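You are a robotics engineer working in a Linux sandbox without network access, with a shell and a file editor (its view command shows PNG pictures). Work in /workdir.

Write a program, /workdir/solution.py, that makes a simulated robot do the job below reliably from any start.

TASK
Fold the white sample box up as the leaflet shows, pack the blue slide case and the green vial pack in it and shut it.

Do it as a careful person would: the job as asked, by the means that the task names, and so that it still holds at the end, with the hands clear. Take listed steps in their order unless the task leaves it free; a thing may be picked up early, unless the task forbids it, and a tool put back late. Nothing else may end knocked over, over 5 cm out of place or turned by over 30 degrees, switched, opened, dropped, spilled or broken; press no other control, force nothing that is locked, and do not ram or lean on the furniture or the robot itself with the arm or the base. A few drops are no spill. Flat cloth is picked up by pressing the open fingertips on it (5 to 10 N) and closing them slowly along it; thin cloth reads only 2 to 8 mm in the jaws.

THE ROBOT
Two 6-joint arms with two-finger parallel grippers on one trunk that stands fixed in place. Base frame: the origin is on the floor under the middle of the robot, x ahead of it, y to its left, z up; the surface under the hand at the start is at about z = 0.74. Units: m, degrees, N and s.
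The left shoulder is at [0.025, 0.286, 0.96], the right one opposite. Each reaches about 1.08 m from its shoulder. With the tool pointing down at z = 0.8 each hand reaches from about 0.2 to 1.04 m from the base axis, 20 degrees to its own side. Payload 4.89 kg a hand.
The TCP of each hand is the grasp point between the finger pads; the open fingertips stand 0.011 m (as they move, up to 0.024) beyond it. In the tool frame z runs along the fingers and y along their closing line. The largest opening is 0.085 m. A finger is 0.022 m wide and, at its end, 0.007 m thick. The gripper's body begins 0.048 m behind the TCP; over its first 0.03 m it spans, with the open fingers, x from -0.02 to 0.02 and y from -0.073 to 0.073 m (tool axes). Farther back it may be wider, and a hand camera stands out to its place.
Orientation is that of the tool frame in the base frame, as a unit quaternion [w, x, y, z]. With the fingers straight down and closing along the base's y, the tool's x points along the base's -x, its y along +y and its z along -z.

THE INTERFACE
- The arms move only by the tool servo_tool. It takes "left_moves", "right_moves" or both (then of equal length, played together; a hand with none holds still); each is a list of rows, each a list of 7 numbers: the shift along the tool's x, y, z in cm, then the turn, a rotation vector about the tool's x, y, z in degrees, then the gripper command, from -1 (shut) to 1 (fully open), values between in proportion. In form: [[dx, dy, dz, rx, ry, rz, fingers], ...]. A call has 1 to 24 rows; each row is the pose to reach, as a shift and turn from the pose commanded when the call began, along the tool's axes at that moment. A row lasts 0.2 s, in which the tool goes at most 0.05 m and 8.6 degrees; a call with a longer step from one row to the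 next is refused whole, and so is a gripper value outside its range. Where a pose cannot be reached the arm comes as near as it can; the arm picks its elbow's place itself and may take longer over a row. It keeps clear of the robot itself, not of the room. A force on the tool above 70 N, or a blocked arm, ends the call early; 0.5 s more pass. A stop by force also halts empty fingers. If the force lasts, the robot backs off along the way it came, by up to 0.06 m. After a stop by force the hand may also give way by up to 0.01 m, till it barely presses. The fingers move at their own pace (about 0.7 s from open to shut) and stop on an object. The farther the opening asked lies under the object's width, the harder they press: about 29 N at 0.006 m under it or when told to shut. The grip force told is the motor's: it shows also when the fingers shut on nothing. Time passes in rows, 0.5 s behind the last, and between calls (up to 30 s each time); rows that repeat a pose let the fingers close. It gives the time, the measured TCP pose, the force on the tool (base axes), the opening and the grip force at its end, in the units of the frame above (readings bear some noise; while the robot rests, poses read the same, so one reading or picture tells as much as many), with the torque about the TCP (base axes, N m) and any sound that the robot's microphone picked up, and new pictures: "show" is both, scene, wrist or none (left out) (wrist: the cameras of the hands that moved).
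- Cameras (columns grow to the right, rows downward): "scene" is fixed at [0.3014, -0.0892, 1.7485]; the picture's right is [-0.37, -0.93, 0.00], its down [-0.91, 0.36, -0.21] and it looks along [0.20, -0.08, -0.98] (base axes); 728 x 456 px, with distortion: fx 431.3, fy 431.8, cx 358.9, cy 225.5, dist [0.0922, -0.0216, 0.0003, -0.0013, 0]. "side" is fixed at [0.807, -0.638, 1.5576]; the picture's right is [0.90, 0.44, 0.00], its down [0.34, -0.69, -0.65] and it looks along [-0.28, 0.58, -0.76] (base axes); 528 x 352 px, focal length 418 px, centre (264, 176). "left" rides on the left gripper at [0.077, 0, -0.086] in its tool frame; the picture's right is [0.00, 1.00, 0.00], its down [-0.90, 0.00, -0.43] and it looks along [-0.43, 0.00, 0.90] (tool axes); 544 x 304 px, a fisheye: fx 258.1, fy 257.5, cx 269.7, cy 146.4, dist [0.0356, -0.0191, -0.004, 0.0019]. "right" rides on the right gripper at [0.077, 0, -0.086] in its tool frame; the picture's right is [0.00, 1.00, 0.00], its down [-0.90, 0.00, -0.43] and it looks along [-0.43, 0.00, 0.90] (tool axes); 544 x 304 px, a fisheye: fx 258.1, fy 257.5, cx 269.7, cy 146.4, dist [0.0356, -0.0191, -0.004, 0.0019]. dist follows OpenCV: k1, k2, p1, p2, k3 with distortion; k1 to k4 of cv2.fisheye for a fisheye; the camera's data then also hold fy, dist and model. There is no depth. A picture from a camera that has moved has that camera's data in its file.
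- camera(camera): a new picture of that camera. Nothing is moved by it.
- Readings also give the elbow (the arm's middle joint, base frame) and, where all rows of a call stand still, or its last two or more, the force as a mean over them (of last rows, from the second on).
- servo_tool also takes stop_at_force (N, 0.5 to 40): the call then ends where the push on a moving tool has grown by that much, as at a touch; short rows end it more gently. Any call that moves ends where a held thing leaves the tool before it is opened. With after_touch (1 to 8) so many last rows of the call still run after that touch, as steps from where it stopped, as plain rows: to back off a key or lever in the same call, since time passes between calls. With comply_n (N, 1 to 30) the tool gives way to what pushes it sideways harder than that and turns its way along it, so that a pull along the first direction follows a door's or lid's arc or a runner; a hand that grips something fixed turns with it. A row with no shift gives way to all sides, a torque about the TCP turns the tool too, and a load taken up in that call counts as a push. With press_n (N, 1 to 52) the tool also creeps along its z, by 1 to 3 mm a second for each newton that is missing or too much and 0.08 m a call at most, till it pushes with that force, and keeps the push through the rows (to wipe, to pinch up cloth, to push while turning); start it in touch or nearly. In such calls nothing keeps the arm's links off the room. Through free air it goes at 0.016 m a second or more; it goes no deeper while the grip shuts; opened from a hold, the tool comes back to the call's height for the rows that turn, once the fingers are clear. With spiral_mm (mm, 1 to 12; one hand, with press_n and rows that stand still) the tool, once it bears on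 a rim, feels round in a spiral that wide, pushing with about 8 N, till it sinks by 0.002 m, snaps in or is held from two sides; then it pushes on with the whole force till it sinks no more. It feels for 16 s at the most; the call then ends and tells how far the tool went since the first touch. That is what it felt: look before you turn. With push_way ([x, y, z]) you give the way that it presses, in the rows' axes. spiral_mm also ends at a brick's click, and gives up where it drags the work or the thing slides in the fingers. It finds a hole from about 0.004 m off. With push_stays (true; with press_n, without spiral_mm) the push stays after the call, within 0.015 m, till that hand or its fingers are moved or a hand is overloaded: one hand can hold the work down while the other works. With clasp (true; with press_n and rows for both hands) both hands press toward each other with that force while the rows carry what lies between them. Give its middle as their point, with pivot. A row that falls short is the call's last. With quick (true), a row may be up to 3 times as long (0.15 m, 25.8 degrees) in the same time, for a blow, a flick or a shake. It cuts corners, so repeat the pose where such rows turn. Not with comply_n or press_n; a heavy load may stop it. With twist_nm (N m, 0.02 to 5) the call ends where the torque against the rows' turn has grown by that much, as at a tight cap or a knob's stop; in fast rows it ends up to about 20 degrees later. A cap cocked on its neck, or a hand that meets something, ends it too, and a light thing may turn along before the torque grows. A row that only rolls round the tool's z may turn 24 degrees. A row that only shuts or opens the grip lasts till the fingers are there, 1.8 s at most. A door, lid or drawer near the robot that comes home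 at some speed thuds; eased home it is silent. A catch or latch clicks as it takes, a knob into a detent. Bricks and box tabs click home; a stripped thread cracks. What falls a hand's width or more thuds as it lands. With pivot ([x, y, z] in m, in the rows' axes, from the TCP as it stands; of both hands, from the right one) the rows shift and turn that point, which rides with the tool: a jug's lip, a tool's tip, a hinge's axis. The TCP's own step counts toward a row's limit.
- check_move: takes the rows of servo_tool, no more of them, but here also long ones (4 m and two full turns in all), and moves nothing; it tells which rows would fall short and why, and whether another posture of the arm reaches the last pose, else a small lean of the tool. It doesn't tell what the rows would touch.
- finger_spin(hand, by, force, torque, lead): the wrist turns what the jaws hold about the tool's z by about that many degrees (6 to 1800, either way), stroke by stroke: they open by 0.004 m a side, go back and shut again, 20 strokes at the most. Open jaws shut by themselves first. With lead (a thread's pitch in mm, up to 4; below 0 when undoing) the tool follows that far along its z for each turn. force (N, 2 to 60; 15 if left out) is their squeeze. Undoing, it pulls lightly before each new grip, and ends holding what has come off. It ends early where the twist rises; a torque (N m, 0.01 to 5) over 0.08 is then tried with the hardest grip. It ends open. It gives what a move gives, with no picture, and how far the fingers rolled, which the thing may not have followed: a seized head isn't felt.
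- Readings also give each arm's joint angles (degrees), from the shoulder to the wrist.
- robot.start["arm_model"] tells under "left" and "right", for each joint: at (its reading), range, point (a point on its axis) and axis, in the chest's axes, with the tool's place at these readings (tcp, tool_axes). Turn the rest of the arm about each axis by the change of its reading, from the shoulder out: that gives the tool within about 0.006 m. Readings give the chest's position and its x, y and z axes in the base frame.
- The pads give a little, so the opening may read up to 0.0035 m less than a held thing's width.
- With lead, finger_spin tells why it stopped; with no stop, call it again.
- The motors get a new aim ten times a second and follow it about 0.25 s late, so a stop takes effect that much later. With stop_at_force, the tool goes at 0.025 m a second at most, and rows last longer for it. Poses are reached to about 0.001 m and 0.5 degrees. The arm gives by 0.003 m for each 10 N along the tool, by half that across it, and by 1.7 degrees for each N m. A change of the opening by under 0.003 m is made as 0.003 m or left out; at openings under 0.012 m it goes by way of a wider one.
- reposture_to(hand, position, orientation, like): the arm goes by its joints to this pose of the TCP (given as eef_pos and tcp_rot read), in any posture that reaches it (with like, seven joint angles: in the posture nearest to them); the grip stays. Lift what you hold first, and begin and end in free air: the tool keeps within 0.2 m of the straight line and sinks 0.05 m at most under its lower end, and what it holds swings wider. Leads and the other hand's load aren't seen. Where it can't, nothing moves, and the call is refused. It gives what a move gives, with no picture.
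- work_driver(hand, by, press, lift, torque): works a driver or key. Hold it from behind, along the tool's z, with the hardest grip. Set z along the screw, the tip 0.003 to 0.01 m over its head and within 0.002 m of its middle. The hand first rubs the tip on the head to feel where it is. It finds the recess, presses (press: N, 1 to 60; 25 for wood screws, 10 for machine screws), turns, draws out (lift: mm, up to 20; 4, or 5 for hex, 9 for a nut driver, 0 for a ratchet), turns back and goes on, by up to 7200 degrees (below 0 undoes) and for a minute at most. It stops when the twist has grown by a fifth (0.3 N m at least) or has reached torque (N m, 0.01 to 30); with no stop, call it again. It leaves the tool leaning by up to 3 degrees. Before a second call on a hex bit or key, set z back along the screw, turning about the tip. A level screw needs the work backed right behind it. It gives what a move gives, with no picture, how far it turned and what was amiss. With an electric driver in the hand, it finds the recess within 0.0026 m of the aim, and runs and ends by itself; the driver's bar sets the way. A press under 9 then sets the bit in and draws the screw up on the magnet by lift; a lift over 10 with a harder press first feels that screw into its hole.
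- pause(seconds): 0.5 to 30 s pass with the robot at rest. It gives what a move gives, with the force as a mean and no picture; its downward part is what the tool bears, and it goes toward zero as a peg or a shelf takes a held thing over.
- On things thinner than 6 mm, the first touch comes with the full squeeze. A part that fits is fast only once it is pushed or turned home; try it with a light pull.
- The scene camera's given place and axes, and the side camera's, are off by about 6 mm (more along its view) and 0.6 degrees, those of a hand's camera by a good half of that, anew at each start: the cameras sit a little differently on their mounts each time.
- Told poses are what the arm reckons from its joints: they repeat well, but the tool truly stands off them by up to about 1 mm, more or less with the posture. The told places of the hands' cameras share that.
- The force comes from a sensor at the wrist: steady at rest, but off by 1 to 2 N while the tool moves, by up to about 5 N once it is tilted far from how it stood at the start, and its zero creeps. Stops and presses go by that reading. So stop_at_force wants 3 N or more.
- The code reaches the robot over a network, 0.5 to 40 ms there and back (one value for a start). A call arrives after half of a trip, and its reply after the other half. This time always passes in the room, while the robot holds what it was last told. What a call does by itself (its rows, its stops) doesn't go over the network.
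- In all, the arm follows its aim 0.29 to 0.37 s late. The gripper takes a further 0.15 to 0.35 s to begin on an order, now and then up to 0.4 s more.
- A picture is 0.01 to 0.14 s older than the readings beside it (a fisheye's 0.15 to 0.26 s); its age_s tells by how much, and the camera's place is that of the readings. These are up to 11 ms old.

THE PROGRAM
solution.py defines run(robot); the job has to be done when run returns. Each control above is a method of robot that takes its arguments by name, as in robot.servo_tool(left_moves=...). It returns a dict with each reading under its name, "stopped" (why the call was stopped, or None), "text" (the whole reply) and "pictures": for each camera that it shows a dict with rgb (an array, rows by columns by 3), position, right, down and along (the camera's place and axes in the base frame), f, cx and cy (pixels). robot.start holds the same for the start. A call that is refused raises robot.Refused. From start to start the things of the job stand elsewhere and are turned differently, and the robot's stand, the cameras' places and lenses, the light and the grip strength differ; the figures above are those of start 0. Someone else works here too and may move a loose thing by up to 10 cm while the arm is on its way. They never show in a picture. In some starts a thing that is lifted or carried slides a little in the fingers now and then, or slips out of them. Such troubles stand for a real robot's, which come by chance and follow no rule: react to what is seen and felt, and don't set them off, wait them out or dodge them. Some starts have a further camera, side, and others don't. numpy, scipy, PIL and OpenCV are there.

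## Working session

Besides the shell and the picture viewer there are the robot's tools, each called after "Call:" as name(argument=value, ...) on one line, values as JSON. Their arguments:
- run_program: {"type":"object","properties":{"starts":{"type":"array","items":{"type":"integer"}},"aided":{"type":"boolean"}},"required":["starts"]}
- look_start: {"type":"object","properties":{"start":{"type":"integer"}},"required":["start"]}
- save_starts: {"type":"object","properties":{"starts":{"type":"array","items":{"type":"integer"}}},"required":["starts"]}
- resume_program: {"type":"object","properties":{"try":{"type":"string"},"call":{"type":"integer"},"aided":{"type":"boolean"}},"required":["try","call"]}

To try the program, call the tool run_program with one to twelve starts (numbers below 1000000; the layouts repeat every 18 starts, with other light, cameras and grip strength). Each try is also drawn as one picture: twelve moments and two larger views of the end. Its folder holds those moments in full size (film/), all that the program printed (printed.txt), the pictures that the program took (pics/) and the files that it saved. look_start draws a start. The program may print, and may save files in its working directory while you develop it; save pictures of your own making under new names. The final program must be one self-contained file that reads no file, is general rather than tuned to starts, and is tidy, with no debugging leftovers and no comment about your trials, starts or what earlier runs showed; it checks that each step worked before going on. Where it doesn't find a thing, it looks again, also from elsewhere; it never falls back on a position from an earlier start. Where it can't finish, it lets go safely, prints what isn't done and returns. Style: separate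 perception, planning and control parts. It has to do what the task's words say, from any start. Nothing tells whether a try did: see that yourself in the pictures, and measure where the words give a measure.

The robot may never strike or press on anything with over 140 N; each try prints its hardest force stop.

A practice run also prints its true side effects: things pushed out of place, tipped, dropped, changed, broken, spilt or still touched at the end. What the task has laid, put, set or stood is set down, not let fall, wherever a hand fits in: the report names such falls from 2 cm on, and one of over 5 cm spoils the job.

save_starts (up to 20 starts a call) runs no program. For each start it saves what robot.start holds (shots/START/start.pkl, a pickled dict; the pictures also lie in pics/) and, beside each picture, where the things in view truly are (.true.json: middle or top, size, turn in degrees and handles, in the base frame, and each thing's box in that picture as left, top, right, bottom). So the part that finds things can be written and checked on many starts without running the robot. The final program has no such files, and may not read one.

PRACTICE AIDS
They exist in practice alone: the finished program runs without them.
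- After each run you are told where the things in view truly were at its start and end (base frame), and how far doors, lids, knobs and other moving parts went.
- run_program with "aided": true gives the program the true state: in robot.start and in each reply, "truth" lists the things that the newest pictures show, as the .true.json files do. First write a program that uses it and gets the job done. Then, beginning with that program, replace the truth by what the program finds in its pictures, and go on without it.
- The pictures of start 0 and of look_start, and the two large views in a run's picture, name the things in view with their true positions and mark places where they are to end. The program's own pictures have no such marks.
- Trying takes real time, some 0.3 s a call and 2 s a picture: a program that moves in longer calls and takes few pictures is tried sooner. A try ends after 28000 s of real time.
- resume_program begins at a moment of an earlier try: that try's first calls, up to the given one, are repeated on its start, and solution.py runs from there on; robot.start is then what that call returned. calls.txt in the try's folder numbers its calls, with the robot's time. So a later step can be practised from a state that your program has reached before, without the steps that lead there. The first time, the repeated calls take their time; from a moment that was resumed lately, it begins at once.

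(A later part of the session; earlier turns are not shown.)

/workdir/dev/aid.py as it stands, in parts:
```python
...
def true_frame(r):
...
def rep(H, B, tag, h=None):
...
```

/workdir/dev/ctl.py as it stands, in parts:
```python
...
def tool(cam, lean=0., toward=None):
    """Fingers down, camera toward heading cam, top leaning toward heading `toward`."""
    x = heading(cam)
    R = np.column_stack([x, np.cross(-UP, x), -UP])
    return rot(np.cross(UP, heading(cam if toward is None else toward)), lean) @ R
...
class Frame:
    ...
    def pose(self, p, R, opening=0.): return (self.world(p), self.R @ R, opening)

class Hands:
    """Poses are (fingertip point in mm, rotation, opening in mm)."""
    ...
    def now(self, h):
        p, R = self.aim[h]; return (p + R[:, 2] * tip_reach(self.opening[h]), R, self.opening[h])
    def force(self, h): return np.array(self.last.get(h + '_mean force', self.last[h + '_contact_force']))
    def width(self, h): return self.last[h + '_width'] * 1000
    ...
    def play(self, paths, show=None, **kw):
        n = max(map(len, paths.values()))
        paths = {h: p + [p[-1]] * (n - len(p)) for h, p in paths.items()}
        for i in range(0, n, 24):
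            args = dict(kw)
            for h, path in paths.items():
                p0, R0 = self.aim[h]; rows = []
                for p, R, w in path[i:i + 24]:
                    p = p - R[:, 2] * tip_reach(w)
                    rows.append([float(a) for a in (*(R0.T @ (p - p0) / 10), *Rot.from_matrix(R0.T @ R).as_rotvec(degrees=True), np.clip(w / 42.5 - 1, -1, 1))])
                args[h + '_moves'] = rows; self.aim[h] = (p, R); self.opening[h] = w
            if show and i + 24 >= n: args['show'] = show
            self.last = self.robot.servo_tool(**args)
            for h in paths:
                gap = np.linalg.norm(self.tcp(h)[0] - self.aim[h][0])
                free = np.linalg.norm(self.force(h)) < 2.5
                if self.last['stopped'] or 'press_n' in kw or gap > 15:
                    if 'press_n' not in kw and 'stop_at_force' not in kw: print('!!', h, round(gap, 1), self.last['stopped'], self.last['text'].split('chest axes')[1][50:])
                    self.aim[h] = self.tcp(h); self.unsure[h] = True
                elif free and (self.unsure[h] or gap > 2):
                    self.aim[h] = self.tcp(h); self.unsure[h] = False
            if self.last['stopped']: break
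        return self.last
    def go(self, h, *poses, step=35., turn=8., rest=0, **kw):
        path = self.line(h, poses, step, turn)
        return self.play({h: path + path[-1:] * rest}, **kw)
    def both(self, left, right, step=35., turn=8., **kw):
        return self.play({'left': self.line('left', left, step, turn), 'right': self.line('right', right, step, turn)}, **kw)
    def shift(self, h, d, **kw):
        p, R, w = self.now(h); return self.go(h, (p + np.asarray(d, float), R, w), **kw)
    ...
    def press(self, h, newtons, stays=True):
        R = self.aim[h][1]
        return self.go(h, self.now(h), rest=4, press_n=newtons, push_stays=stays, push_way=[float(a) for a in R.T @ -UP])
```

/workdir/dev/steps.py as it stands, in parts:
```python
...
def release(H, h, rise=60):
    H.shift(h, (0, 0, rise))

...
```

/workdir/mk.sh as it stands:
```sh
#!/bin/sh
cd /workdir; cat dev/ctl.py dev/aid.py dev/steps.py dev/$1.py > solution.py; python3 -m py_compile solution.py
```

View /workdir/dev/a.png

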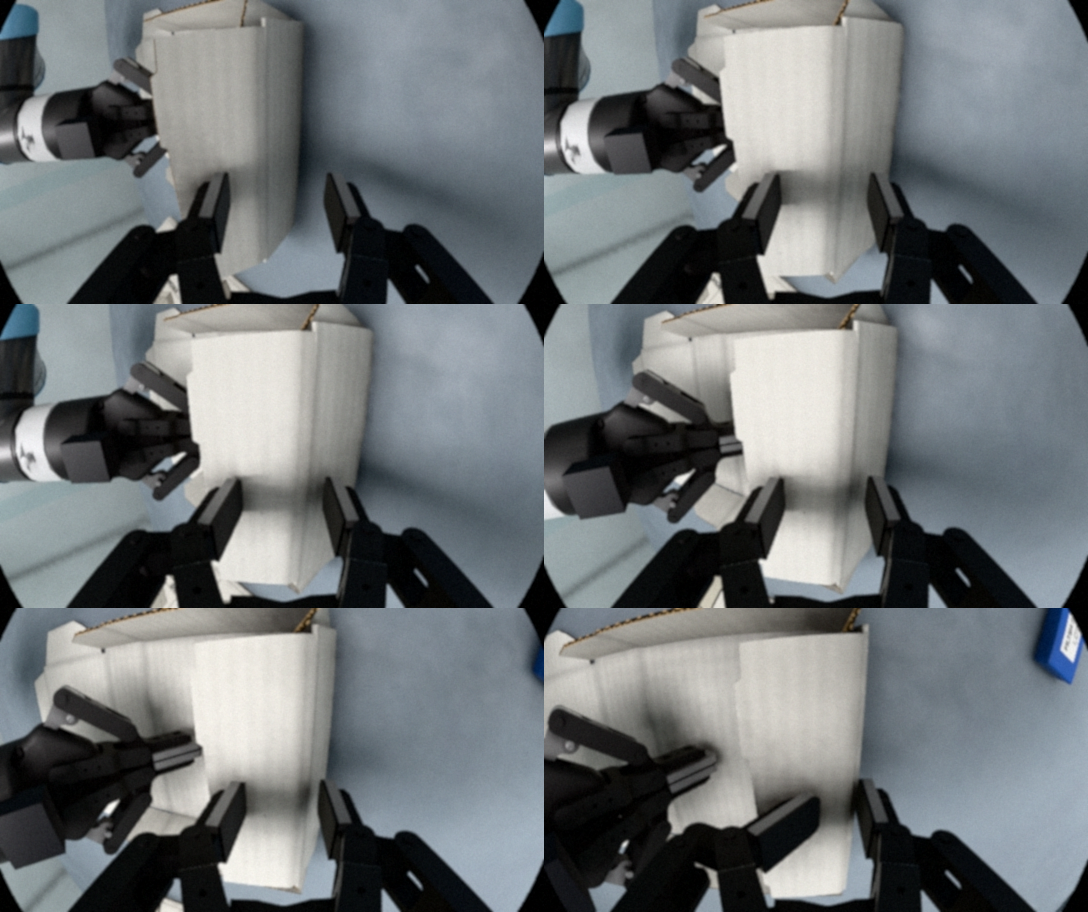

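```bash
cd /workdir && python3 - <<'EOF'
s=open('dev/ctl.py').read()
s=s.replace("""            if self.last['stopped']: break
        return self.last""","""            if self.last['stopped']: break
        return self.last
    def move(self, h, *poses, **kw):
        for _ in range(3):
            self.go(h, *poses, **kw)
            if 'held thing' not in (self.last['stopped'] or ''): break
            poses = poses[-1:]""")
s=s.replace("print('!!', h, round(gap, 1), self.last['stopped'], self.last['text'].split('chest axes')[1][50:])","print('!!', h, round(gap, 1), (self.last['stopped'] or '')[:70])")
open('dev/ctl.py','w').write(s)
EOF
cat > dev/e10.py <<'EOF'
def span(B, outer, inner):
    """Pose with the two fingertips' inner edges at these (u, z) points."""
    o, i = np.array(outer, float), np.array(inner, float); m = (o + i) / 2; d = i - o
    return B.pose((m[0], 0, m[1]), tool(-90, np.degrees(np.arctan2(d[1], d[0])), 180), np.linalg.norm(d))

def run(robot):
    H = Hands(robot); B = true_frame(robot.start); h = 'left'
    H.go(h, span(B, (-195, 60), (-162, 95)), span(B, (-190, 43), (-157, 78))); rep(H, B, 'start', h)
    for a in [((-110, 43), (-77, 78)), ((-85, 43), (-52, 78)), ((-76, 38), (-42, 72)), ((-75, 28), (-38, 62)), ((-75, 22), (-37, 56)), ((-75, 17), (-37, 50)), ((-75, 16), (-38, 44)), ((-75, 16), (-40, 38)), ((-74.5, 16), (-43, 32)), ((-74, 16), (-47, 27)), ((-73.5, 18), (-55, 22)), ((-73.3, 19), (-59, 20))]:
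        H.move(h, span(B, *a), step=10, turn=5, rest=2, show='wrist'); rep(H, B, f'{a} w {H.width(h):.1f}', h)
    H.move(h, B.pose((-68.5, 0, 18), tool(-90), 0), rest=4, show='wrist'); rep(H, B, f'pinch w {H.width(h):.1f}', h)
    print([k for k in H.last if not k.startswith(('left', 'right'))])
    H.move(h, B.pose((-68.5, 0, 18), tool(-90), 30), rest=3); rep(H, B, 'open', h)
    H.move(h, B.pose((-68.5, 0, 80), tool(-90), 30), B.pose((-68.5, 30, 140), tool(-90), 30), show='both'); rep(H, B, 'up', h)
EOF
./mk.sh e10
```

```text
(no output)
```

Call:
resume_program(try="015_start3", call=77, aided=true)

```text
start 3: the program ran to its end; ended at 165 s after 17 calls; force stops 0; side effects: sp box is still touched; picture: runs/017_start3/film.png
truly, at the start (base frame, m): white sample box middle [0.56, -0.013, 0.741], turned 177.0 degrees; blue slide case middle [0.461, 0.237, 0.749], turned 159.0 degrees; white sample box inside top [0.56, -0.015, 0.743], turned 177.0 degrees; green vial pack middle [0.355, -0.183, 0.749], turned -153.0 degrees; white sample box left lid wing middle [0.646, -0.206, 0.741], turned to 0.0 degrees (shut 90.0, open 0.0); white sample box inner wall middle [0.567, 0.137, 0.741], turned to 0.0 degrees (shut 90.0, open 0.0); white sample box lid middle [0.551, -0.199, 0.741], turned to 0.0 degrees (shut 90.0, open 0.0); white sample box lid flap middle [0.547, -0.285, 0.741], turned to 0.0 degrees (shut 90.0, open 0.0); white sample box wall top middle [0.566, 0.11, 0.741], turned to -0.0 degrees (shut 90.0, open 0.0); white sample box left back ear middle [0.66, -0.113, 0.741], turned to 0.0 degrees (shut 90.0, open 0.0); white sample box back wall middle [0.555, -0.109, 0.741], turned to -0.0 degrees (shut 90.0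, open 0.0); white sample box front wall middle [0.564, 0.083, 0.741], turned to -0.0 degrees (shut 90.0, open 0.0); white sample box right lid wing middle [0.456, -0.197, 0.741], turned to 0.0 degrees (shut 90.0, open 0.0); white sample box left front ear middle [0.67, 0.079, 0.741], turned to -0.0 degrees (shut 90.0, open 0.0); white sample box right front ear middle [0.459, 0.089, 0.741], turned to -0.0 degrees (shut 90.0, open 0.0); white sample box left side middle [0.665, -0.018, 0.741], turned to -0.0 degrees (shut 90.0, open 0.0)
truly, at the end (base frame, m): white sample box middle [0.564, -0.014, 0.741], turned 177.0 degrees; blue slide case middle [0.461, 0.237, 0.749], turned 159.0 degrees; white sample box inside top [0.564, -0.016, 0.743], turned 177.0 degrees; green vial pack middle [0.355, -0.183, 0.749], turned -153.0 degrees; white sample box back wall middle [0.558, -0.11, 0.741], turned to 0.3 degrees (shut 90.0, open 0.0); white sample box right side middle [0.475, -0.009, 0.764], turned to 71.6 degrees (shut 90.0, open 0.0); white sample box left side middle [0.654, -0.02, 0.764], turned to 69.7 degrees (shut 90.0, open 0.0); white sample box right back ear middle [0.469, -0.104, 0.764], turned to -0.3 degrees (shut 90.0, open 0.0); white sample box left back ear middle [0.648, -0.115, 0.764], turned to -1.2 degrees (shut 90.0, open 0.0); white sample box inner wall middle [0.57, 0.096, 0.804], turned to 40.1 degrees (shut 90.0, open 0.0); white sample box front wall middle [0.569, 0.075, 0.758], turned to 43.7 degrees (shut 90.0, open 0.0); white sample box right front ear middle [0.506, 0.065, 0.773], turned to 75.1 degrees (shut 90.0, open 0.0); white sample box left front ear middle [0.632, 0.06, 0.774], turned to 70.3 degrees (shut 90.0, open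 0.0); white sample box wall top middle [0.57, 0.094, 0.777], turned to 6.5 degrees (shut 90.0, open 0.0); white sample box lid middle [0.553, -0.2, 0.742], turned to -0.3 degrees (shut 90.0, open 0.0); white sample box right lid wing middle [0.458, -0.198, 0.742], turned to -0.0 degrees (shut 90.0, open 0.0)
truly, parts that move: white sample box left lid wing turns from 90 (shut) to 0 (open) degrees: 0 at the start, 0 to 0 on the way, 0 at the end; white sample box inner wall turns from 90 (shut) to 0 (open) degrees: 0 at the start, 0 to 70.9 on the way, 40.1 at the end; white sample box lid turns from 90 (shut) to 0 (open) degrees: 0 at the start, -0.3 to 0 on the way, -0.3 at the end; white sample box lid flap turns from 90 (shut) to 0 (open) degrees: 0 at the start, 0 to 0 on the way, 0 at the end; white sample box wall top turns from 90 (shut) to 0 (open) degrees: -0 at the start, -0 to 17.1 on the way, 6.5 at the end; white sample box left back ear turns from 90 (shut) to 0 (open) degrees: 0 at the start, -1.2 to 0 on the way, -1.2 at the end; white sample box back wall turns from 90 (shut) to 0 (open) degrees: -0 at the start, -0 to 0.3 on the way, 0.3 at the end; white sample box front wall turns from 90 (shut) to 0 (open) degrees: -0 at the start, -0 to 82.7 on the way, 43.7 at the end
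art: tip [-173.1, 0.3, 60.5] F [-0.1, 0.5, 1.5] | Ls 71 Rs 72 Lfe 70 Rfe 75 Lbe -1 fw 39 wt 6 iw 13 | box [0, 0, 1] 0 t0
137 ((-110, 43), (-77, 78)) w 48.5: tip [-93.7, 0.6, 60.3] F [-1.1, 0.5, 1.5] | Ls 71 Rs 72 Lfe 70 Rfe 75 Lbe -1 fw 46 wt 7 iw 13 | box [0, 0, 1] 0 t0
138 ((-85, 43), (-52, 78)) w 48.8: tip [-68.5, 0.3, 60.8] F [-2.7, -0.0, 1.6] | Ls 69 Rs 71 Lfe 82 Rfe 83 Lbe -1 fw 73 wt 6 iw 12 | box [0, 0, 1] 0 t0
140 ((-76, 38), (-42, 72)) w 48.8: tip [-59.6, 0.5, 56.1] F [-3.7, 0.5, 2.9] | Ls 69 Rs 71 Lfe 87 Rfe 87 Lbe -1 fw 83 wt 6 iw 12 | box [0, 0, 1] 0 t0
141 ((-75, 28), (-38, 62)) w 51.2: tip [-58.3, 0.7, 48.7] F [-5.2, -0.7, 10.8] | Ls 69 Rs 71 Lfe 86 Rfe 87 Lbe -1 fw 82 wt 6 iw 13 | box [0, 0, 1] 0 t0
143 ((-75, 22), (-37, 56)) w 55.6: tip [-57.9, 0.8, 43.4] F [-6.7, -0.2, 13.6] | Ls 69 Rs 71 Lfe 85 Rfe 85 Lbe -1 fw 78 wt 10 iw 20 | box [0, 0, 1] 0 t0
144 ((-75, 17), (-37, 50)) w 55.9: tip [-59.4, 0.8, 38.9] F [-10.0, -1.0, 16.8] | Ls 69 Rs 71 Lfe 82 Rfe 83 Lbe -1 fw 73 wt 15 iw 27 | box [0, 0, 1] 0 t0
146 ((-75, 16), (-38, 44)) w 52.9: tip [-61.6, 0.7, 34.3] F [-13.1, -2.7, 14.2] | Ls 69 Rs 71 Lfe 80 Rfe 81 Lbe -1 fw 68 wt 17 iw 38 | box [0, 0, 1] 0 t0
148 ((-75, 16), (-40, 38)) w 50.3: tip [-62.1, 0.8, 31.2] F [-12.7, -2.8, 11.9] | Ls 69 Rs 71 Lfe 80 Rfe 80 Lbe -1 fw 67 wt 17 iw 44 | box [0, 0, 1] 0 t0
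150 ((-74.5, 16), (-43, 32)) w 46.1: tip [-63.5, 1.1, 27.0] F [-12.3, 0.2, 8.4] | Ls 69 Rs 71 Lfe 78 Rfe 79 Lbe -1 fw 64 wt 14 iw 58 | box [1, 0, 1] 0 t0
151 ((-74, 16), (-47, 27)) w 45.6: tip [-62.4, 0.9, 25.2] F [-8.0, -0.6, 9.3] | Ls 69 Rs 71 Lfe 80 Rfe 81 Lbe -1 fw 67 wt 13 iw 60 | box [1, 0, 1] 0 t0
153 ((-73.5, 18), (-55, 22)) w 44.4: tip [-63.8, 0.9, 21.8] F [-1.9, 0.6, 3.2] | Ls 69 Rs 71 Lfe 82 Rfe 82 Lbe -1 fw 71 wt 10 iw 68 | box [1, 0, 1] 0 t0
154 ((-73.3, 19), (-59, 20)) w 43.5: tip [-65.5, 0.7, 20.6] F [0.0, 0.5, 3.3] | Ls 69 Rs 71 Lfe 86 Rfe 84 Lbe -1 fw 75 wt 10 iw 70 | box [1, 0, 1] 0 t0
156 pinch w 43.2: tip [-67.2, 0.8, 21.1] F [0.9, 1.6, 6.9] | Ls 69 Rs 71 Lfe 89 Rfe 86 Lbe -1 fw 76 wt 11 iw 70 | box [0, 0, 1] 0 t0
['stopped', 'text', 'time', 'chest position', 'chest axes', 'truth', 'pictures']
163 open: tip [-68.7, 0.9, 21.3] F [-1.1, 0.8, 8.1] | Ls 70 Rs 72 Lfe 87 Rfe 84 Lbe -1 fw 74 wt 13 iw 71 | box [0, 0, 1] 0 t0
!! left 56.3 stopped in row 3 (left hand): the held thing left the tool; the comman
165 up: tip [-69.0, 29.8, 140.2] F [0.3, 0.1, -0.5] | Ls 70 Rs 72 Lfe 70 Rfe 75 Lbe -1 fw 44 wt 6 iw 40 | box [0, 0, 1] 0 t0
```

```bash
cd /workdir && cat runs/017_start3/printed.txt | cut -c1-200 | head -8
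```

```text
134 start: tip [-173.1, 0.3, 60.5] F [-0.1, 0.5, 1.5] | Ls 71 Rs 72 Lfe 70 Rfe 75 Lbe -1 fw 39 wt 6 iw 13 | box [0, 0, 1] 0 t0
137 ((-110, 43), (-77, 78)) w 48.5: tip [-93.7, 0.6, 60.3] F [-1.1, 0.5, 1.5] | Ls 71 Rs 72 Lfe 70 Rfe 75 Lbe -1 fw 46 wt 7 iw 13 | box [0, 0, 1] 0 t0
138 ((-85, 43), (-52, 78)) w 48.8: tip [-68.5, 0.3, 60.8] F [-2.7, -0.0, 1.6] | Ls 69 Rs 71 Lfe 82 Rfe 83 Lbe -1 fw 73 wt 6 iw 12 | box [0, 0, 1] 0 t0
140 ((-76, 38), (-42, 72)) w 48.8: tip [-59.6, 0.5, 56.1] F [-3.7, 0.5, 2.9] | Ls 69 Rs 71 Lfe 87 Rfe 87 Lbe -1 fw 83 wt 6 iw 12 | box [0, 0, 1] 0 t0
141 ((-75, 28), (-38, 62)) w 51.2: tip [-58.3, 0.7, 48.7] F [-5.2, -0.7, 10.8] | Ls 69 Rs 71 Lfe 86 Rfe 87 Lbe -1 fw 82 wt 6 iw 13 | box [0, 0, 1] 0 t0
143 ((-75, 22), (-37, 56)) w 55.6: tip [-57.9, 0.8, 43.4] F [-6.7, -0.2, 13.6] | Ls 69 Rs 71 Lfe 85 Rfe 85 Lbe -1 fw 78 wt 10 iw 20 | box [0, 0, 1] 0 t0
144 ((-75, 17), (-37, 50)) w 55.9: tip [-59.4, 0.8, 38.9] F [-10.0, -1.0, 16.8] | Ls 69 Rs 71 Lfe 82 Rfe 83 Lbe -1 fw 73 wt 15 iw 27 | box [0, 0, 1] 0 t0
146 ((-75, 16), (-38, 44)) w 52.9: tip [-61.6, 0.7, 34.3] F [-13.1, -2.7, 14.2] | Ls 69 Rs 71 Lfe 80 Rfe 81 Lbe -1 fw 68 wt 17 iw 38 | box [0, 0, 1] 0 t0
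```

```bash
cd /workdir && python3 - <<'EOF'
s=open('dev/e10.py').read()
s=s.replace("H.go(h, span(B, (-195, 60), (-162, 95)), span(B, (-190, 43), (-157, 78)))","H.go(h, span(B, (-215, 50), (-182, 85)), span(B, (-205, 22), (-172, 57)), span(B, (-153, 27), (-120, 62)))")
s=s.replace("((-110, 43), (-77, 78)),","((-115, 39), (-82, 74)),")
open('dev/e10.py','w').write(s)
EOF
./mk.sh e10
```

```text
(no output)
```

Call:
resume_program(try="015_start3", call=77, aided=true)

```text
start 3: the program ran to its end; ended at 162 s after 17 calls; force stops 2, the hardest at 84 N; side effects: sp box is still touched; picture: runs/018_start3/film.png
truly, at the start (base frame, m): white sample box middle [0.56, -0.013, 0.741], turned 177.0 degrees; blue slide case middle [0.461, 0.237, 0.749], turned 159.0 degrees; white sample box inside top [0.56, -0.015, 0.743], turned 177.0 degrees; green vial pack middle [0.355, -0.183, 0.749], turned -153.0 degrees; white sample box left lid wing middle [0.646, -0.206, 0.741], turned to 0.0 degrees (shut 90.0, open 0.0); white sample box inner wall middle [0.567, 0.137, 0.741], turned to 0.0 degrees (shut 90.0, open 0.0); white sample box lid middle [0.551, -0.199, 0.741], turned to 0.0 degrees (shut 90.0, open 0.0); white sample box lid flap middle [0.547, -0.285, 0.741], turned to 0.0 degrees (shut 90.0, open 0.0); white sample box wall top middle [0.566, 0.11, 0.741], turned to -0.0 degrees (shut 90.0, open 0.0); white sample box left back ear middle [0.66, -0.113, 0.741], turned to 0.0 degrees (shut 90.0, open 0.0); white sample box back wall middle [0.555, -0.109, 0.741], turned to -0.0 degrees (shut 90.0, open 0.0); white sample box front wall middle [0.564, 0.083, 0.741], turned to -0.0 degrees (shut 90.0, open 0.0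); white sample box right lid wing middle [0.456, -0.197, 0.741], turned to 0.0 degrees (shut 90.0, open 0.0); white sample box left front ear middle [0.67, 0.079, 0.741], turned to -0.0 degrees (shut 90.0, open 0.0); white sample box right front ear middle [0.459, 0.089, 0.741], turned to -0.0 degrees (shut 90.0, open 0.0); white sample box left side middle [0.665, -0.018, 0.741], turned to -0.0 degrees (shut 90.0, open 0.0)
truly, at the end (base frame, m): white sample box middle [0.566, -0.003, 0.741], turned 177.0 degrees; blue slide case middle [0.461, 0.237, 0.749], turned 159.0 degrees; white sample box inside top [0.565, -0.005, 0.743], turned 177.0 degrees; green vial pack middle [0.355, -0.183, 0.749], turned -153.0 degrees; white sample box back wall middle [0.56, -0.099, 0.741], turned to -0.0 degrees (shut 90.0, open 0.0); white sample box left back ear middle [0.646, -0.104, 0.765], turned to -1.2 degrees (shut 90.0, open 0.0); white sample box left side middle [0.652, -0.009, 0.765], turned to 78.7 degrees (shut 90.0, open 0.0); white sample box right back ear middle [0.473, -0.093, 0.765], turned to -0.2 degrees (shut 90.0, open 0.0); white sample box right side middle [0.479, 0.002, 0.765], turned to 78.0 degrees (shut 90.0, open 0.0); white sample box inner wall middle [0.57, 0.075, 0.799], turned to 70.5 degrees (shut 90.0, open 0.0); white sample box wall top middle [0.571, 0.096, 0.785], turned to 27.1 degrees (shut 90.0, open 0.0); white sample box front wall middle [0.571, 0.082, 0.761], turned to 55.3 degrees (shut 90.0, open 0.0); white sample box left front ear middle [0.628, 0.066, 0.771], turned to 80.0 degrees (shut 90.0, open 0.0); white sample box right front ear middle [0.512, 0.073, 0.771], turned to 79.5 degrees (shut 90.0, open 0.0);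 white sample box lid middle [0.554, -0.189, 0.741], turned to 0.0 degrees (shut 90.0, open 0.0); white sample box left lid wing middle [0.649, -0.198, 0.742], turned to 0.2 degrees (shut 90.0, open 0.0)
truly, parts that move: white sample box left lid wing turns from 90 (shut) to 0 (open) degrees: 0 at the start, 0 to 0.2 on the way, 0.2 at the end; white sample box inner wall turns from 90 (shut) to 0 (open) degrees: 0 at the start, 0 to 123 on the way, 70.5 at the end; white sample box lid turns from 90 (shut) to 0 (open) degrees: 0 at the start, -0.2 to 0.1 on the way, 0 at the end; white sample box lid flap turns from 90 (shut) to 0 (open) degrees: 0 at the start, 0 to 0 on the way, 0 at the end; white sample box wall top turns from 90 (shut) to 0 (open) degrees: -0 at the start, -0 to 57.8 on the way, 27.1 at the end; white sample box left back ear turns from 90 (shut) to 0 (open) degrees: 0 at the start, -1.2 to 0 on the way, -1.2 at the end; white sample box back wall turns from 90 (shut) to 0 (open) degrees: -0 at the start, -0.1 to 0.6 on the way, -0 at the end; white sample box front wall turns from 90 (shut) to 0 (open) degrees: -0 at the start, -0 to 97.9 on the way, 55.3 at the end
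9 iw 15 | box [0, 0, 1] 0 t0
138 ((-85, 43), (-52, 78)) w 48.5: tip [-68.7, 0.5, 60.8] F [-2.4, 0.4, 1.5] | Ls 70 Rs 71 Lfe 101 Rfe 102 Lbe -1 fw 94 wt 13 iw 19 | box [0, 0, 1] 0 t0
140 ((-76, 38), (-42, 72)) w 48.5: tip [-59.8, 0.6, 56.1] F [-3.1, 2.2, 3.4] | Ls 70 Rs 70 Lfe 110 Rfe 113 Lbe -1 fw 97 wt 18 iw 26 | box [0, 0, 1] 0 t0
142 ((-75, 28), (-38, 62)) w 50.8: tip [-56.2, 0.8, 47.9] F [-1.2, 1.4, 8.4] | Ls 70 Rs 70 Lfe 116 Rfe 116 Lbe -1 fw 98 wt 28 iw 32 | box [0, 0, 1] 0 t0
143 ((-75, 22), (-37, 56)) w 52.0: tip [-55.0, 0.7, 44.4] F [0.0, 0.4, 15.2] | Ls 72 Rs 72 Lfe 120 Rfe 120 Lbe -1 fw 98 wt 29 iw 37 | box [0, 0, 1] 0 t0
145 ((-75, 17), (-37, 50)) w 54.1: tip [-54.9, 0.8, 41.1] F [0.8, -2.6, 20.9] | Ls 73 Rs 73 Lfe 122 Rfe 123 Lbe -1 fw 98 wt 30 iw 41 | box [0, 0, 1] 0 t0
147 ((-75, 16), (-38, 44)) w 51.2: tip [-54.6, 0.7, 41.2] F [2.9, -3.5, 28.6] | Ls 75 Rs 74 Lfe 124 Rfe 124 Lbe -1 fw 98 wt 31 iw 44 | box [0, 0, 1] 0 t0
!! left 15.2 
148 ((-75, 16), (-40, 38)) w 47.3: tip [-54.5, 1.0, 42.7] F [4.5, -5.7, 36.8] | Ls 75 Rs 75 Lfe 125 Rfe 126 Lbe -1 fw 97 wt 31 iw 46 | box [0, 0, 1] 0 t0
!! left 21.8 stopped in row 4 (left hand): the force on the tool passed its limit a
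149 ((-74.5, 16), (-43, 32)) w 37.2: tip [-56.8, 2.7, 46.5] F [3.9, -10.5, 68.3] | Ls 77 Rs 77 Lfe 124 Rfe 124 Lbe -1 fw 96 wt 33 iw 49 | box [-3, 2, 1] 0 t0
!! left 24.3 
151 ((-74, 16), (-47, 27)) w 38.8: tip [-55.6, 3.1, 45.7] F [11.3, -6.5, 66.8] | Ls 78 Rs 78 Lfe 123 Rfe 126 Lbe -1 fw 96 wt 28 iw 56 | box [-3, 2, 1] 0 t0
!! left 26.8 stopped in row 2 (left hand): the force on the tool passed its limit a
152 ((-73.5, 18), (-55, 22)) w 32.5: tip [-57.1, 4.8, 48.2] F [-8.5, -0.6, 13.5] | Ls 79 Rs 79 Lfe 120 Rfe 121 Lbe -1 fw 95 wt 28 iw 57 | box [-2, 3, 1] -1 t0
!! left 2.3 stopped in row 7 (left hand): the held thing left the tool; the comman
156 ((-73.3, 19), (-59, 20)) w 16.3: tip [-66.1, -0.5, 20.1] F [0.8, 0.5, -0.5] | Ls 87 Rs 87 Lfe 90 Rfe 90 Lbe -1 fw 90 wt 42 iw 123 | box [-2, 1, 2] 0 t1
158 pinch w 9.2: tip [-69.3, 0.2, 18.4] F [-0.3, 0.1, 0.0] | Ls 88 Rs 88 Lfe 90 Rfe 90 Lbe -1 fw 91 wt 58 iw 122 | box [-1, 1, 2] -1 t0
['stopped', 'text', 'time', 'chest position', 'chest axes', 'stops so far', 'truth', 'pictures']
160 open: tip [-69.1, 0.2, 18.4] F [1.1, 0.1, 1.7] | Ls 87 Rs 87 Lfe 89 Rfe 89 Lbe -1 fw 88 wt 42 iw 109 | box [-7, 1, 1] -1 t0
162 up: tip [-68.5, 30.1, 140.0] F [0.1, 0.1, -0.3] | Ls 79 Rs 78 Lfe 80 Rfe 80 Lbe -1 fw 55 wt 27 iw 70 | box [-11, 1, 1] 0 t0
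```

```bash
cd /workdir && cat > dev/e10.py <<'EOF'
def span(B, outer, inner):
    """Pose with the two fingertips' inner edges at these (u, z) points."""
    o, i = np.array(outer, float), np.array(inner, float); m = (o + i) / 2; d = i - o
    return B.pose((m[0], 0, m[1]), tool(-90, np.degrees(np.arctan2(d[1], d[0])), 180), np.linalg.norm(d))

def run(robot):
    H = Hands(robot); B = true_frame(robot.start); h = 'left'
    H.go(h, span(B, (-215, 50), (-182, 85)), span(B, (-205, 22), (-172, 57)), span(B, (-153, 27), (-120, 62)), span(B, (-115, 42), (-82, 77)), span(B, (-88, 46), (-55, 82)))
    for a in [((-76, 42), (-40, 78)), ((-76, 33), (-36, 69)), ((-84, 31), (-45, 68)), ((-80, 23), (-42, 59)), ((-76, 19), (-41, 51)), ((-75, 19), (-42, 44)), ((-74.5, 20), (-46, 37)), ((-74, 22), (-52, 32)), ((-73.5, 24), (-57, 28))]:
        H.move(h, span(B, *a), step=10, turn=5, rest=2); rep(H, B, f'{a} w {H.width(h):.1f}', h)
        if np.linalg.norm(H.force(h)) > 30: return
    H.move(h, B.pose((-68.5, 0, 24), tool(-90), 0), rest=4); rep(H, B, f'pinch w {H.width(h):.1f}', h)
    for z in (21, 18, 14, 10):
        H.move(h, B.pose((-68.5, 0, z), tool(-90), 0), rest=1); rep(H, B, f'pinch w {H.width(h):.1f}', h)
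        print(H.last['text'].split('chest axes')[1][60:])
EOF
./mk.sh e10
```

```text
(no output)
```

Call:
resume_program(try="015_start3", call=77, aided=true)

```text
start 3: the program ran to its end; ended at 145 s after 8 calls; force stops 0; side effects: sp box is still touched; sp box inner is still touched; picture: runs/019_start3/film.png
truly, at the start (base frame, m): white sample box middle [0.56, -0.013, 0.741], turned 177.0 degrees; blue slide case middle [0.461, 0.237, 0.749], turned 159.0 degrees; white sample box inside top [0.56, -0.015, 0.743], turned 177.0 degrees; green vial pack middle [0.355, -0.183, 0.749], turned -153.0 degrees; white sample box left lid wing middle [0.646, -0.206, 0.741], turned to 0.0 degrees (shut 90.0, open 0.0); white sample box inner wall middle [0.567, 0.137, 0.741], turned to 0.0 degrees (shut 90.0, open 0.0); white sample box lid middle [0.551, -0.199, 0.741], turned to 0.0 degrees (shut 90.0, open 0.0); white sample box lid flap middle [0.547, -0.285, 0.741], turned to 0.0 degrees (shut 90.0, open 0.0); white sample box wall top middle [0.566, 0.11, 0.741], turned to -0.0 degrees (shut 90.0, open 0.0); white sample box left back ear middle [0.66, -0.113, 0.741], turned to 0.0 degrees (shut 90.0, open 0.0); white sample box back wall middle [0.555, -0.109, 0.741], turned to -0.0 degrees (shut 90.0, open 0.0); white sample box front wall middle [0.564, 0.083, 0.741], turned to -0.0 degrees (shut 90.0, open 0.0); white sample box right lid wing middle [0.456, -0.197, 0.741], turned to 0.0 degrees (shut 90.0, open 0.0); white sample box left front ear middle [0.67, 0.079, 0.741], turned to -0.0 degrees (shut 90.0, open 0.0); white sample box right front ear middle [0.459, 0.089, 0.741], turned to -0.0 degrees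 (shut 90.0, open 0.0); white sample box left side middle [0.665, -0.018, 0.741], turned to -0.0 degrees (shut 90.0, open 0.0)
truly, at the end (base frame, m): white sample box middle [0.564, -0.014, 0.741], turned 177.0 degrees; blue slide case middle [0.461, 0.237, 0.749], turned 159.0 degrees; white sample box inside top [0.564, -0.016, 0.743], turned 177.0 degrees; green vial pack middle [0.355, -0.183, 0.749], turned -153.0 degrees; white sample box wall top middle [0.568, 0.051, 0.792], turned to 25.7 degrees (shut 90.0, open 0.0); white sample box inner wall middle [0.566, 0.026, 0.797], turned to 54.9 degrees (shut 90.0, open 0.0); white sample box front wall middle [0.568, 0.055, 0.766], turned to 95.6 degrees (shut 90.0, open 0.0); white sample box back wall middle [0.558, -0.11, 0.741], turned to 0.3 degrees (shut 90.0, open 0.0); white sample box left front ear middle [0.629, 0.037, 0.771], turned to 117.6 degrees (shut 90.0, open 0.0); white sample box right front ear middle [0.505, 0.044, 0.771], turned to 117.9 degrees (shut 90.0, open 0.0); white sample box right side middle [0.477, -0.009, 0.765], turned to 76.6 degrees (shut 90.0, open 0.0); white sample box left side middle [0.651, -0.019, 0.765], turned to 76.7 degrees (shut 90.0, open 0.0); white sample box right back ear middle [0.471, -0.104, 0.765], turned to -0.3 degrees (shut 90.0, open 0.0); white sample box left back ear middle [0.646, -0.114, 0.765], turned to -1.2 degrees (shut 90.0, open 0.0); white sample box lid middle [0.553, -0.2, 0.742], turned to -0.2 degrees (shut 90.0, open 0.0); white sample box right lid wing middle [0.458, -0.197, 0.742], turned to -0.0 degrees (shut 90.0, open 0.0)
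truly, parts that move: white sample box left lid wing turns from 90 (shut) to 0 (open) degrees: 0 at the start, 0 to 0 on the way, 0 at the end; white sample box inner wall turns from 90 (shut) to 0 (open) degrees: 0 at the start, 0 to 54.9 on the way, 54.9 at the end; white sample box lid turns from 90 (shut) to 0 (open) degrees: 0 at the start, -0.2 to 0 on the way, -0.2 at the end; white sample box lid flap turns from 90 (shut) to 0 (open) degrees: 0 at the start, 0 to 0 on the way, 0 at the end; white sample box wall top turns from 90 (shut) to 0 (open) degrees: -0 at the start, -0 to 26.2 on the way, 25.7 at the end; white sample box left back ear turns from 90 (shut) to 0 (open) degrees: 0 at the start, -1.2 to 0 on the way, -1.2 at the end; white sample box back wall turns from 90 (shut) to 0 (open) degrees: -0 at the start, -0 to 0.3 on the way, 0.3 at the end; white sample box front wall turns from 90 (shut) to 0 (open) degrees: -0 at the start, -0 to 96.7 on the way, 95.6 at the end
137 ((-76, 42), (-40, 78)) w 51.2: tip [-57.8, 0.4, 60.5] F [-2.9, 0.9, 2.5] | Ls 70 Rs 71 Lfe 108 Rfe 109 Lbe -1 fw 96 wt 17 iw 25 | box [0, 0, 1] 0 t0
138 ((-76, 33), (-36, 69)) w 55.3: tip [-56.0, 0.6, 52.8] F [-1.9, 1.1, 5.4] | Ls 70 Rs 70 Lfe 111 Rfe 112 Lbe -1 fw 97 wt 24 iw 30 | box [0, 0, 1] 0 t0
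139 ((-84, 31), (-45, 68)) w 55.3: tip [-64.5, 0.5, 51.4] F [-0.2, 0.7, 6.1] | Ls 70 Rs 70 Lfe 107 Rfe 107 Lbe -1 fw 96 wt 21 iw 28 | box [0, 0, 1] 0 t0
140 ((-80, 23), (-42, 59)) w 54.1: tip [-60.1, 0.6, 44.8] F [1.1, 0.5, 11.5] | Ls 72 Rs 72 Lfe 112 Rfe 113 Lbe -1 fw 96 wt 26 iw 38 | box [0, 0, 1] 0 t0
141 ((-76, 19), (-41, 51)) w 50.8: tip [-57.1, 0.8, 43.0] F [0.3, -2.8, 20.3] | Ls 74 Rs 74 Lfe 115 Rfe 115 Lbe -1 fw 96 wt 26 iw 44 | box [0, 0, 1] 0 t0
144 ((-75, 19), (-42, 44)) w 46.1: tip [-57.0, 0.9, 42.9] F [1.7, -4.6, 28.4] | Ls 76 Rs 76 Lfe 117 Rfe 117 Lbe -1 fw 96 wt 26 iw 51 | box [0, 0, 1] 0 t0
!! left 16.3 
145 ((-74.5, 20), (-46, 37)) w 39.6: tip [-56.1, 0.9, 45.1] F [8.2, -5.8, 39.3] | Ls 77 Rs 77 Lfe 118 Rfe 118 Lbe -1 fw 96 wt 26 iw 55 | box [0, 0, 1] 0 t0
```

```bash
cd /workdir && cat > dev/e10.py <<'EOF'
def span(B, outer, inner, v=-10):
    """Pose with the two fingertips' inner edges at these (u, z) points."""
    o, i = np.array(outer, float), np.array(inner, float); m = (o + i) / 2; d = i - o
    return B.pose((m[0], v, m[1]), tool(-90, np.degrees(np.arctan2(d[1], d[0])), 180), np.linalg.norm(d))

def run(robot):
    H = Hands(robot); B = true_frame(robot.start); h = 'left'
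    R = tool(0, 30)
    H.go('right', B.pose((25, 0, 75), R), B.pose((20, -88, 75), R, 50), B.pose((20, -88, 14), R, 50))
    H.move('right', B.pose((20, -85, 14), R, 30), B.pose((20, -81.4, 14), R, 12), B.pose((20, -81.4, 14), R, 0), step=1.5, rest=3); rep(H, B, f'grip {H.width("right"):.1f}', 'right')
    H.press('right', 15); rep(H, B, f'grip {H.width("right"):.1f}', 'right')
    H.go(h, span(B, (-215, 50), (-182, 85)), span(B, (-205, 22), (-172, 57)), span(B, (-153, 27), (-120, 62)), span(B, (-115, 42), (-82, 77)), span(B, (-88, 46), (-55, 82)))
    for a in [((-77, 42), (-43, 77)), ((-76, 30), (-39, 66)), ((-75, 22), (-38, 56)), ((-75, 19), (-40, 47)), ((-74.5, 20), (-45, 38)), ((-74, 22), (-52, 32)), ((-73.5, 24), (-57, 28))]:
        H.move(h, span(B, *a), step=10, turn=5, rest=2); rep(H, B, f'{a} w {H.width(h):.1f}', h)
        if np.linalg.norm(H.force(h)) > 30: return
    H.move(h, B.pose((-68.5, -10, 24), tool(-90), 0), rest=4); rep(H, B, f'pinch w {H.width(h):.1f}', h)
    for z in (21, 18, 14, 10):
        H.move(h, B.pose((-68.5, -10, z), tool(-90), 0), rest=1); rep(H, B, f'pinch w {H.width(h):.1f}', h)
        print(H.last['text'].split('chest axes')[1][75:])
EOF
./mk.sh e10
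```

```text
(no output)
```

Call:
resume_program(try="015_start3", call=77, aided=true)

```text
start 3: the program ran to its end; ended at 159 s after 16 calls; force stops 0; side effects: sp box is still touched; sp box front is still touched; sp box inner is still touched; sp box right side is still touched; picture: runs/020_start3/film.png
truly, at the start (base frame, m): white sample box middle [0.56, -0.013, 0.741], turned 177.0 degrees; blue slide case middle [0.461, 0.237, 0.749], turned 159.0 degrees; white sample box inside top [0.56, -0.015, 0.743], turned 177.0 degrees; green vial pack middle [0.355, -0.183, 0.749], turned -153.0 degrees; white sample box left lid wing middle [0.646, -0.206, 0.741], turned to 0.0 degrees (shut 90.0, open 0.0); white sample box inner wall middle [0.567, 0.137, 0.741], turned to 0.0 degrees (shut 90.0, open 0.0); white sample box lid middle [0.551, -0.199, 0.741], turned to 0.0 degrees (shut 90.0, open 0.0); white sample box lid flap middle [0.547, -0.285, 0.741], turned to 0.0 degrees (shut 90.0, open 0.0); white sample box wall top middle [0.566, 0.11, 0.741], turned to -0.0 degrees (shut 90.0, open 0.0); white sample box left back ear middle [0.66, -0.113, 0.741], turned to 0.0 degrees (shut 90.0, open 0.0); white sample box back wall middle [0.555, -0.109, 0.741], turned to -0.0 degrees (shut 90.0, open 0.0); white sample box front wall middle [0.564, 0.083, 0.741], turned to -0.0 degrees (shut 90.0, open 0.0); white sample box right lid wing middle [0.456, -0.197, 0.741], turned to 0.0 degrees (shut 90.0, open 0.0); white sample box left front ear middle [0.67, 0.079, 0.741], turned to -0.0 degrees (shut 90.0, open 0.0); white sample box right front ear middle [0.459, 0.089, 0.741], turned to -0.0 degrees (shut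 90.0, open 0.0); white sample box left side middle [0.665, -0.018, 0.741], turned to -0.0 degrees (shut 90.0, open 0.0)
truly, at the end (base frame, m): white sample box middle [0.56, -0.014, 0.741], turned 177.0 degrees; blue slide case middle [0.461, 0.237, 0.749], turned 159.0 degrees; white sample box inside top [0.56, -0.015, 0.743], turned 177.0 degrees; green vial pack middle [0.355, -0.183, 0.749], turned -153.0 degrees; white sample box wall top middle [0.564, 0.054, 0.791], turned to 60.3 degrees (shut 90.0, open 0.0); white sample box inner wall middle [0.564, 0.052, 0.769], turned to 119.2 degrees (shut 90.0, open 0.0); white sample box front wall middle [0.564, 0.058, 0.766], turned to 90.5 degrees (shut 90.0, open 0.0); white sample box right side middle [0.479, -0.009, 0.766], turned to 90.9 degrees (shut 90.0, open 0.0); white sample box left front ear middle [0.617, 0.051, 0.767], turned to 90.0 degrees (shut 90.0, open 0.0); white sample box right back ear middle [0.474, -0.104, 0.765], turned to -0.3 degrees (shut 90.0, open 0.0); white sample box back wall middle [0.555, -0.109, 0.741], turned to 0.1 degrees (shut 90.0, open 0.0); white sample box left side middle [0.643, -0.018, 0.766], turned to 87.8 degrees (shut 90.0, open 0.0); white sample box right lid wing middle [0.455, -0.197, 0.742], turned to 0.0 degrees (shut 90.0, open 0.0); white sample box left back ear middle [0.638, -0.113, 0.765], turned to -1.2 degrees (shut 90.0, open 0.0); white sample box lid middle [0.55, -0.2, 0.742], turned to -0.1 degrees (shut 90.0, open 0.0); white sample box left lid wing middle [0.645, -0.208, 0.742], turned to -0.0 degrees (shut 90.0, open 0.0)
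truly, parts that move: white sample box left lid wing turns from 90 (shut) to 0 (open) degrees: 0 at the start, 0 to 0 on the way, -0 at the end; white sample box inner wall turns from 90 (shut) to 0 (open) degrees: 0 at the start, 0 to 123.5 on the way, 119.2 at the end; white sample box lid turns from 90 (shut) to 0 (open) degrees: 0 at the start, -0.2 to 0 on the way, -0.1 at the end; white sample box lid flap turns from 90 (shut) to 0 (open) degrees: 0 at the start, 0 to 0 on the way, 0 at the end; white sample box wall top turns from 90 (shut) to 0 (open) degrees: -0 at the start, -0 to 60.3 on the way, 60.3 at the end; white sample box left back ear turns from 90 (shut) to 0 (open) degrees: 0 at the start, -1.2 to 0 on the way, -1.2 at the end; white sample box back wall turns from 90 (shut) to 0 (open) degrees: -0 at the start, -0 to 0.3 on the way, 0.1 at the end; white sample box front wall turns from 90 (shut) to 0 (open) degrees: -0 at the start, -0 to 90.6 on the way, 90.5 at the end
136 grip 3.2: tip [18.3, -86.7, 8.2] F [0.9, -8.2, 23.5] | Ls 71 Rs 91 Lfe 70 Rfe 88 Lbe -1 fw 34 wt 6 iw 12 | box [0, -5, 1] -1 t0
137 grip 3.2: tip [18.4, -86.5, 8.2] F [0.2, -4.9, 16.7] | Ls 71 Rs 91 Lfe 70 Rfe 88 Lbe -1 fw 34 wt 6 iw 12 | box [0, -5, 1] -1 t0
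143 ((-77, 42), (-43, 77)) w 49.1: tip [-60.8, -9.2, 60.2] F [-3.3, 0.9, 3.2] | Ls 71 Rs 91 Lfe 98 Rfe 90 Lbe -1 fw 91 wt 19 iw 30 | box [1, -4, 1] -1 t0
145 ((-76, 30), (-39, 66)) w 52.9: tip [-58.3, -9.0, 49.1] F [-2.9, 1.3, 5.4] | Ls 74 Rs 91 Lfe 102 Rfe 90 Lbe -1 fw 91 wt 31 iw 35 | box [1, -4, 1] -1 t0
146 ((-75, 22), (-38, 56)) w 50.8: tip [-55.6, -9.0, 41.8] F [0.0, 0.3, 9.2] | Ls 78 Rs 91 Lfe 104 Rfe 90 Lbe -1 fw 91 wt 34 iw 48 | box [1, -4, 1] -1 t0
147 ((-75, 19), (-40, 47)) w 46.7: tip [-55.7, -9.1, 37.0] F [3.3, 0.2, 11.1] | Ls 81 Rs 91 Lfe 101 Rfe 90 Lbe -1 fw 90 wt 30 iw 67 | box [1, -4, 1] -1 t0
149 ((-74.5, 20), (-45, 38)) w 35.5: tip [-58.9, -9.1, 31.2] F [0.4, 1.9, 6.9] | Ls 83 Rs 91 Lfe 90 Rfe 90 Lbe -1 fw 89 wt 31 iw 92 | box [1, -4, 1] -1 t0
150 ((-74, 22), (-52, 32)) w 27.5: tip [-60.6, -9.1, 30.1] F [7.2, -0.6, 8.7] | Ls 84 Rs 91 Lfe 89 Rfe 90 Lbe -1 fw 89 wt 30 iw 105 | box [0, -4, 1] 0 t0
152 ((-73.5, 24), (-57, 28)) w 20.4: tip [-63.5, -9.2, 28.2] F [4.5, -1.3, 7.5] | Ls 86 Rs 91 Lfe 90 Rfe 90 Lbe -1 fw 89 wt 34 iw 116 | box [0, -4, 1] 0 t0
155 pinch w 10.4: tip [-68.0, -9.1, 25.2] F [1.9, 0.3, 4.5] | Ls 87 Rs 91 Lfe 90 Rfe 90 Lbe -1 fw 91 wt 52 iw 124 | box [-1, -4, 1] 0 t0
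156 pinch w 9.2: tip [-68.5, -9.1, 24.7] F [-1.9, -1.4, 9.4] | Ls 88 Rs 91 Lfe 90 Rfe 90 Lbe -1 fw 91 wt 57 iw 122 | box [-1, -4, 1] 0 t0

157 pinch w 9.2: tip [-68.6, -9.0, 24.5] F [-2.3, -3.1, 16.7] | Ls 88 Rs 91 Lfe 90 Rfe 90 Lbe -1 fw 91 wt 59 iw 120 | box [0, -4, 1] 0 t0

158 pinch w 9.2: tip [-68.6, -8.8, 23.3] F [-3.3, -4.1, 23.0] | Ls 88 Rs 91 Lfe 90 Rfe 90 Lbe -1 fw 90 wt 60 iw 120 | box [0, -4, 1] 0 t0

159 pinch w 9.2: tip [-68.8, -8.2, 19.8] F [-3.9, -0.6, 23.5] | Ls 88 Rs 91 Lfe 90 Rfe 90 Lbe -1 fw 90 wt 60 iw 119 | box [0, -4, 1] 0 t0
```

```bash
cd /workdir && cat > dev/e10.py <<'EOF'
def span(B, outer, inner, v=-30):
    """Pose with the two fingertips' inner edges at these (u, z) points."""
    o, i = np.array(outer, float), np.array(inner, float); m = (o + i) / 2; d = i - o
    return B.pose((m[0], v, m[1]), tool(-90, np.degrees(np.arctan2(d[1], d[0])), 180), np.linalg.norm(d))

def run(robot):
    H = Hands(robot); B = true_frame(robot.start); h = 'left'
    R = tool(0, 30)
    release(H, 'right', 70)
    H.go('right', B.pose((20, -88, 75), R, 50), B.pose((20, -88, 16), R, 50))
    H.move('right', B.pose((20, -85, 16), R, 30), B.pose((20, -81.4, 16), R, 12), B.pose((20, -81.4, 16), R, 0), step=1.5, rest=3); rep(H, B, f'grip {H.width("right"):.1f}', 'right')
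    H.press('right', 15); rep(H, B, f'grip {H.width("right"):.1f}', 'right')
    H.go(h, span(B, (-215, 50), (-182, 85)), span(B, (-205, 22), (-172, 57)), span(B, (-153, 27), (-120, 62)), span(B, (-115, 42), (-82, 77)), span(B, (-88, 46), (-55, 82)))
    path = [((-77, 42), (-43, 77)), ((-76, 30), (-39, 66)), ((-75, 22), (-38, 56)), ((-75, 19), (-40, 47)), ((-74.5, 20), (-45, 38)), ((-74, 22), (-52, 32)), ((-73.5, 24), (-57, 28))]
    H.move(h, *[span(B, *a) for a in path], step=4, turn=3, rest=2); rep(H, B, f'rolled w {H.width(h):.1f}', h)
    H.move(h, B.pose((-68.5, -30, 24), tool(-90), 0), rest=4); rep(H, B, f'pinch w {H.width(h):.1f}', h)
    H.move('right', (*H.now('right')[:2], 30), rest=2); release(H, 'right', 70); rep(H, B, 'let go', 'right')
    R = tool(0, 20, 45)
    H.go('right', B.pose((-20, 60, 90), R), B.pose((-70, 60, 75), R), B.pose((-70, 60, 66), R), show='both'); rep(H, B, 'above', 'right')
    H.go('right', B.pose((-70, 60, 50), R), stop_at_force=4); rep(H, B, 'touch', 'right')
    for k in range(5):
        H.shift('right', (0, 0, -3), rest=1); rep(H, B, 'push', 'right')
        print(H.last['text'].split('chest axes')[1][72:])
    H.go('right', B.pose((-70, 60, 75), R), B.pose((0, 60, 120), R), show='both'); rep(H, B, 'off', 'right')
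    H.move(h, (*H.now(h)[:2], 30), rest=3); rep(H, B, 'open', h)
EOF
./mk.sh e10
```

```text
(no output)
```

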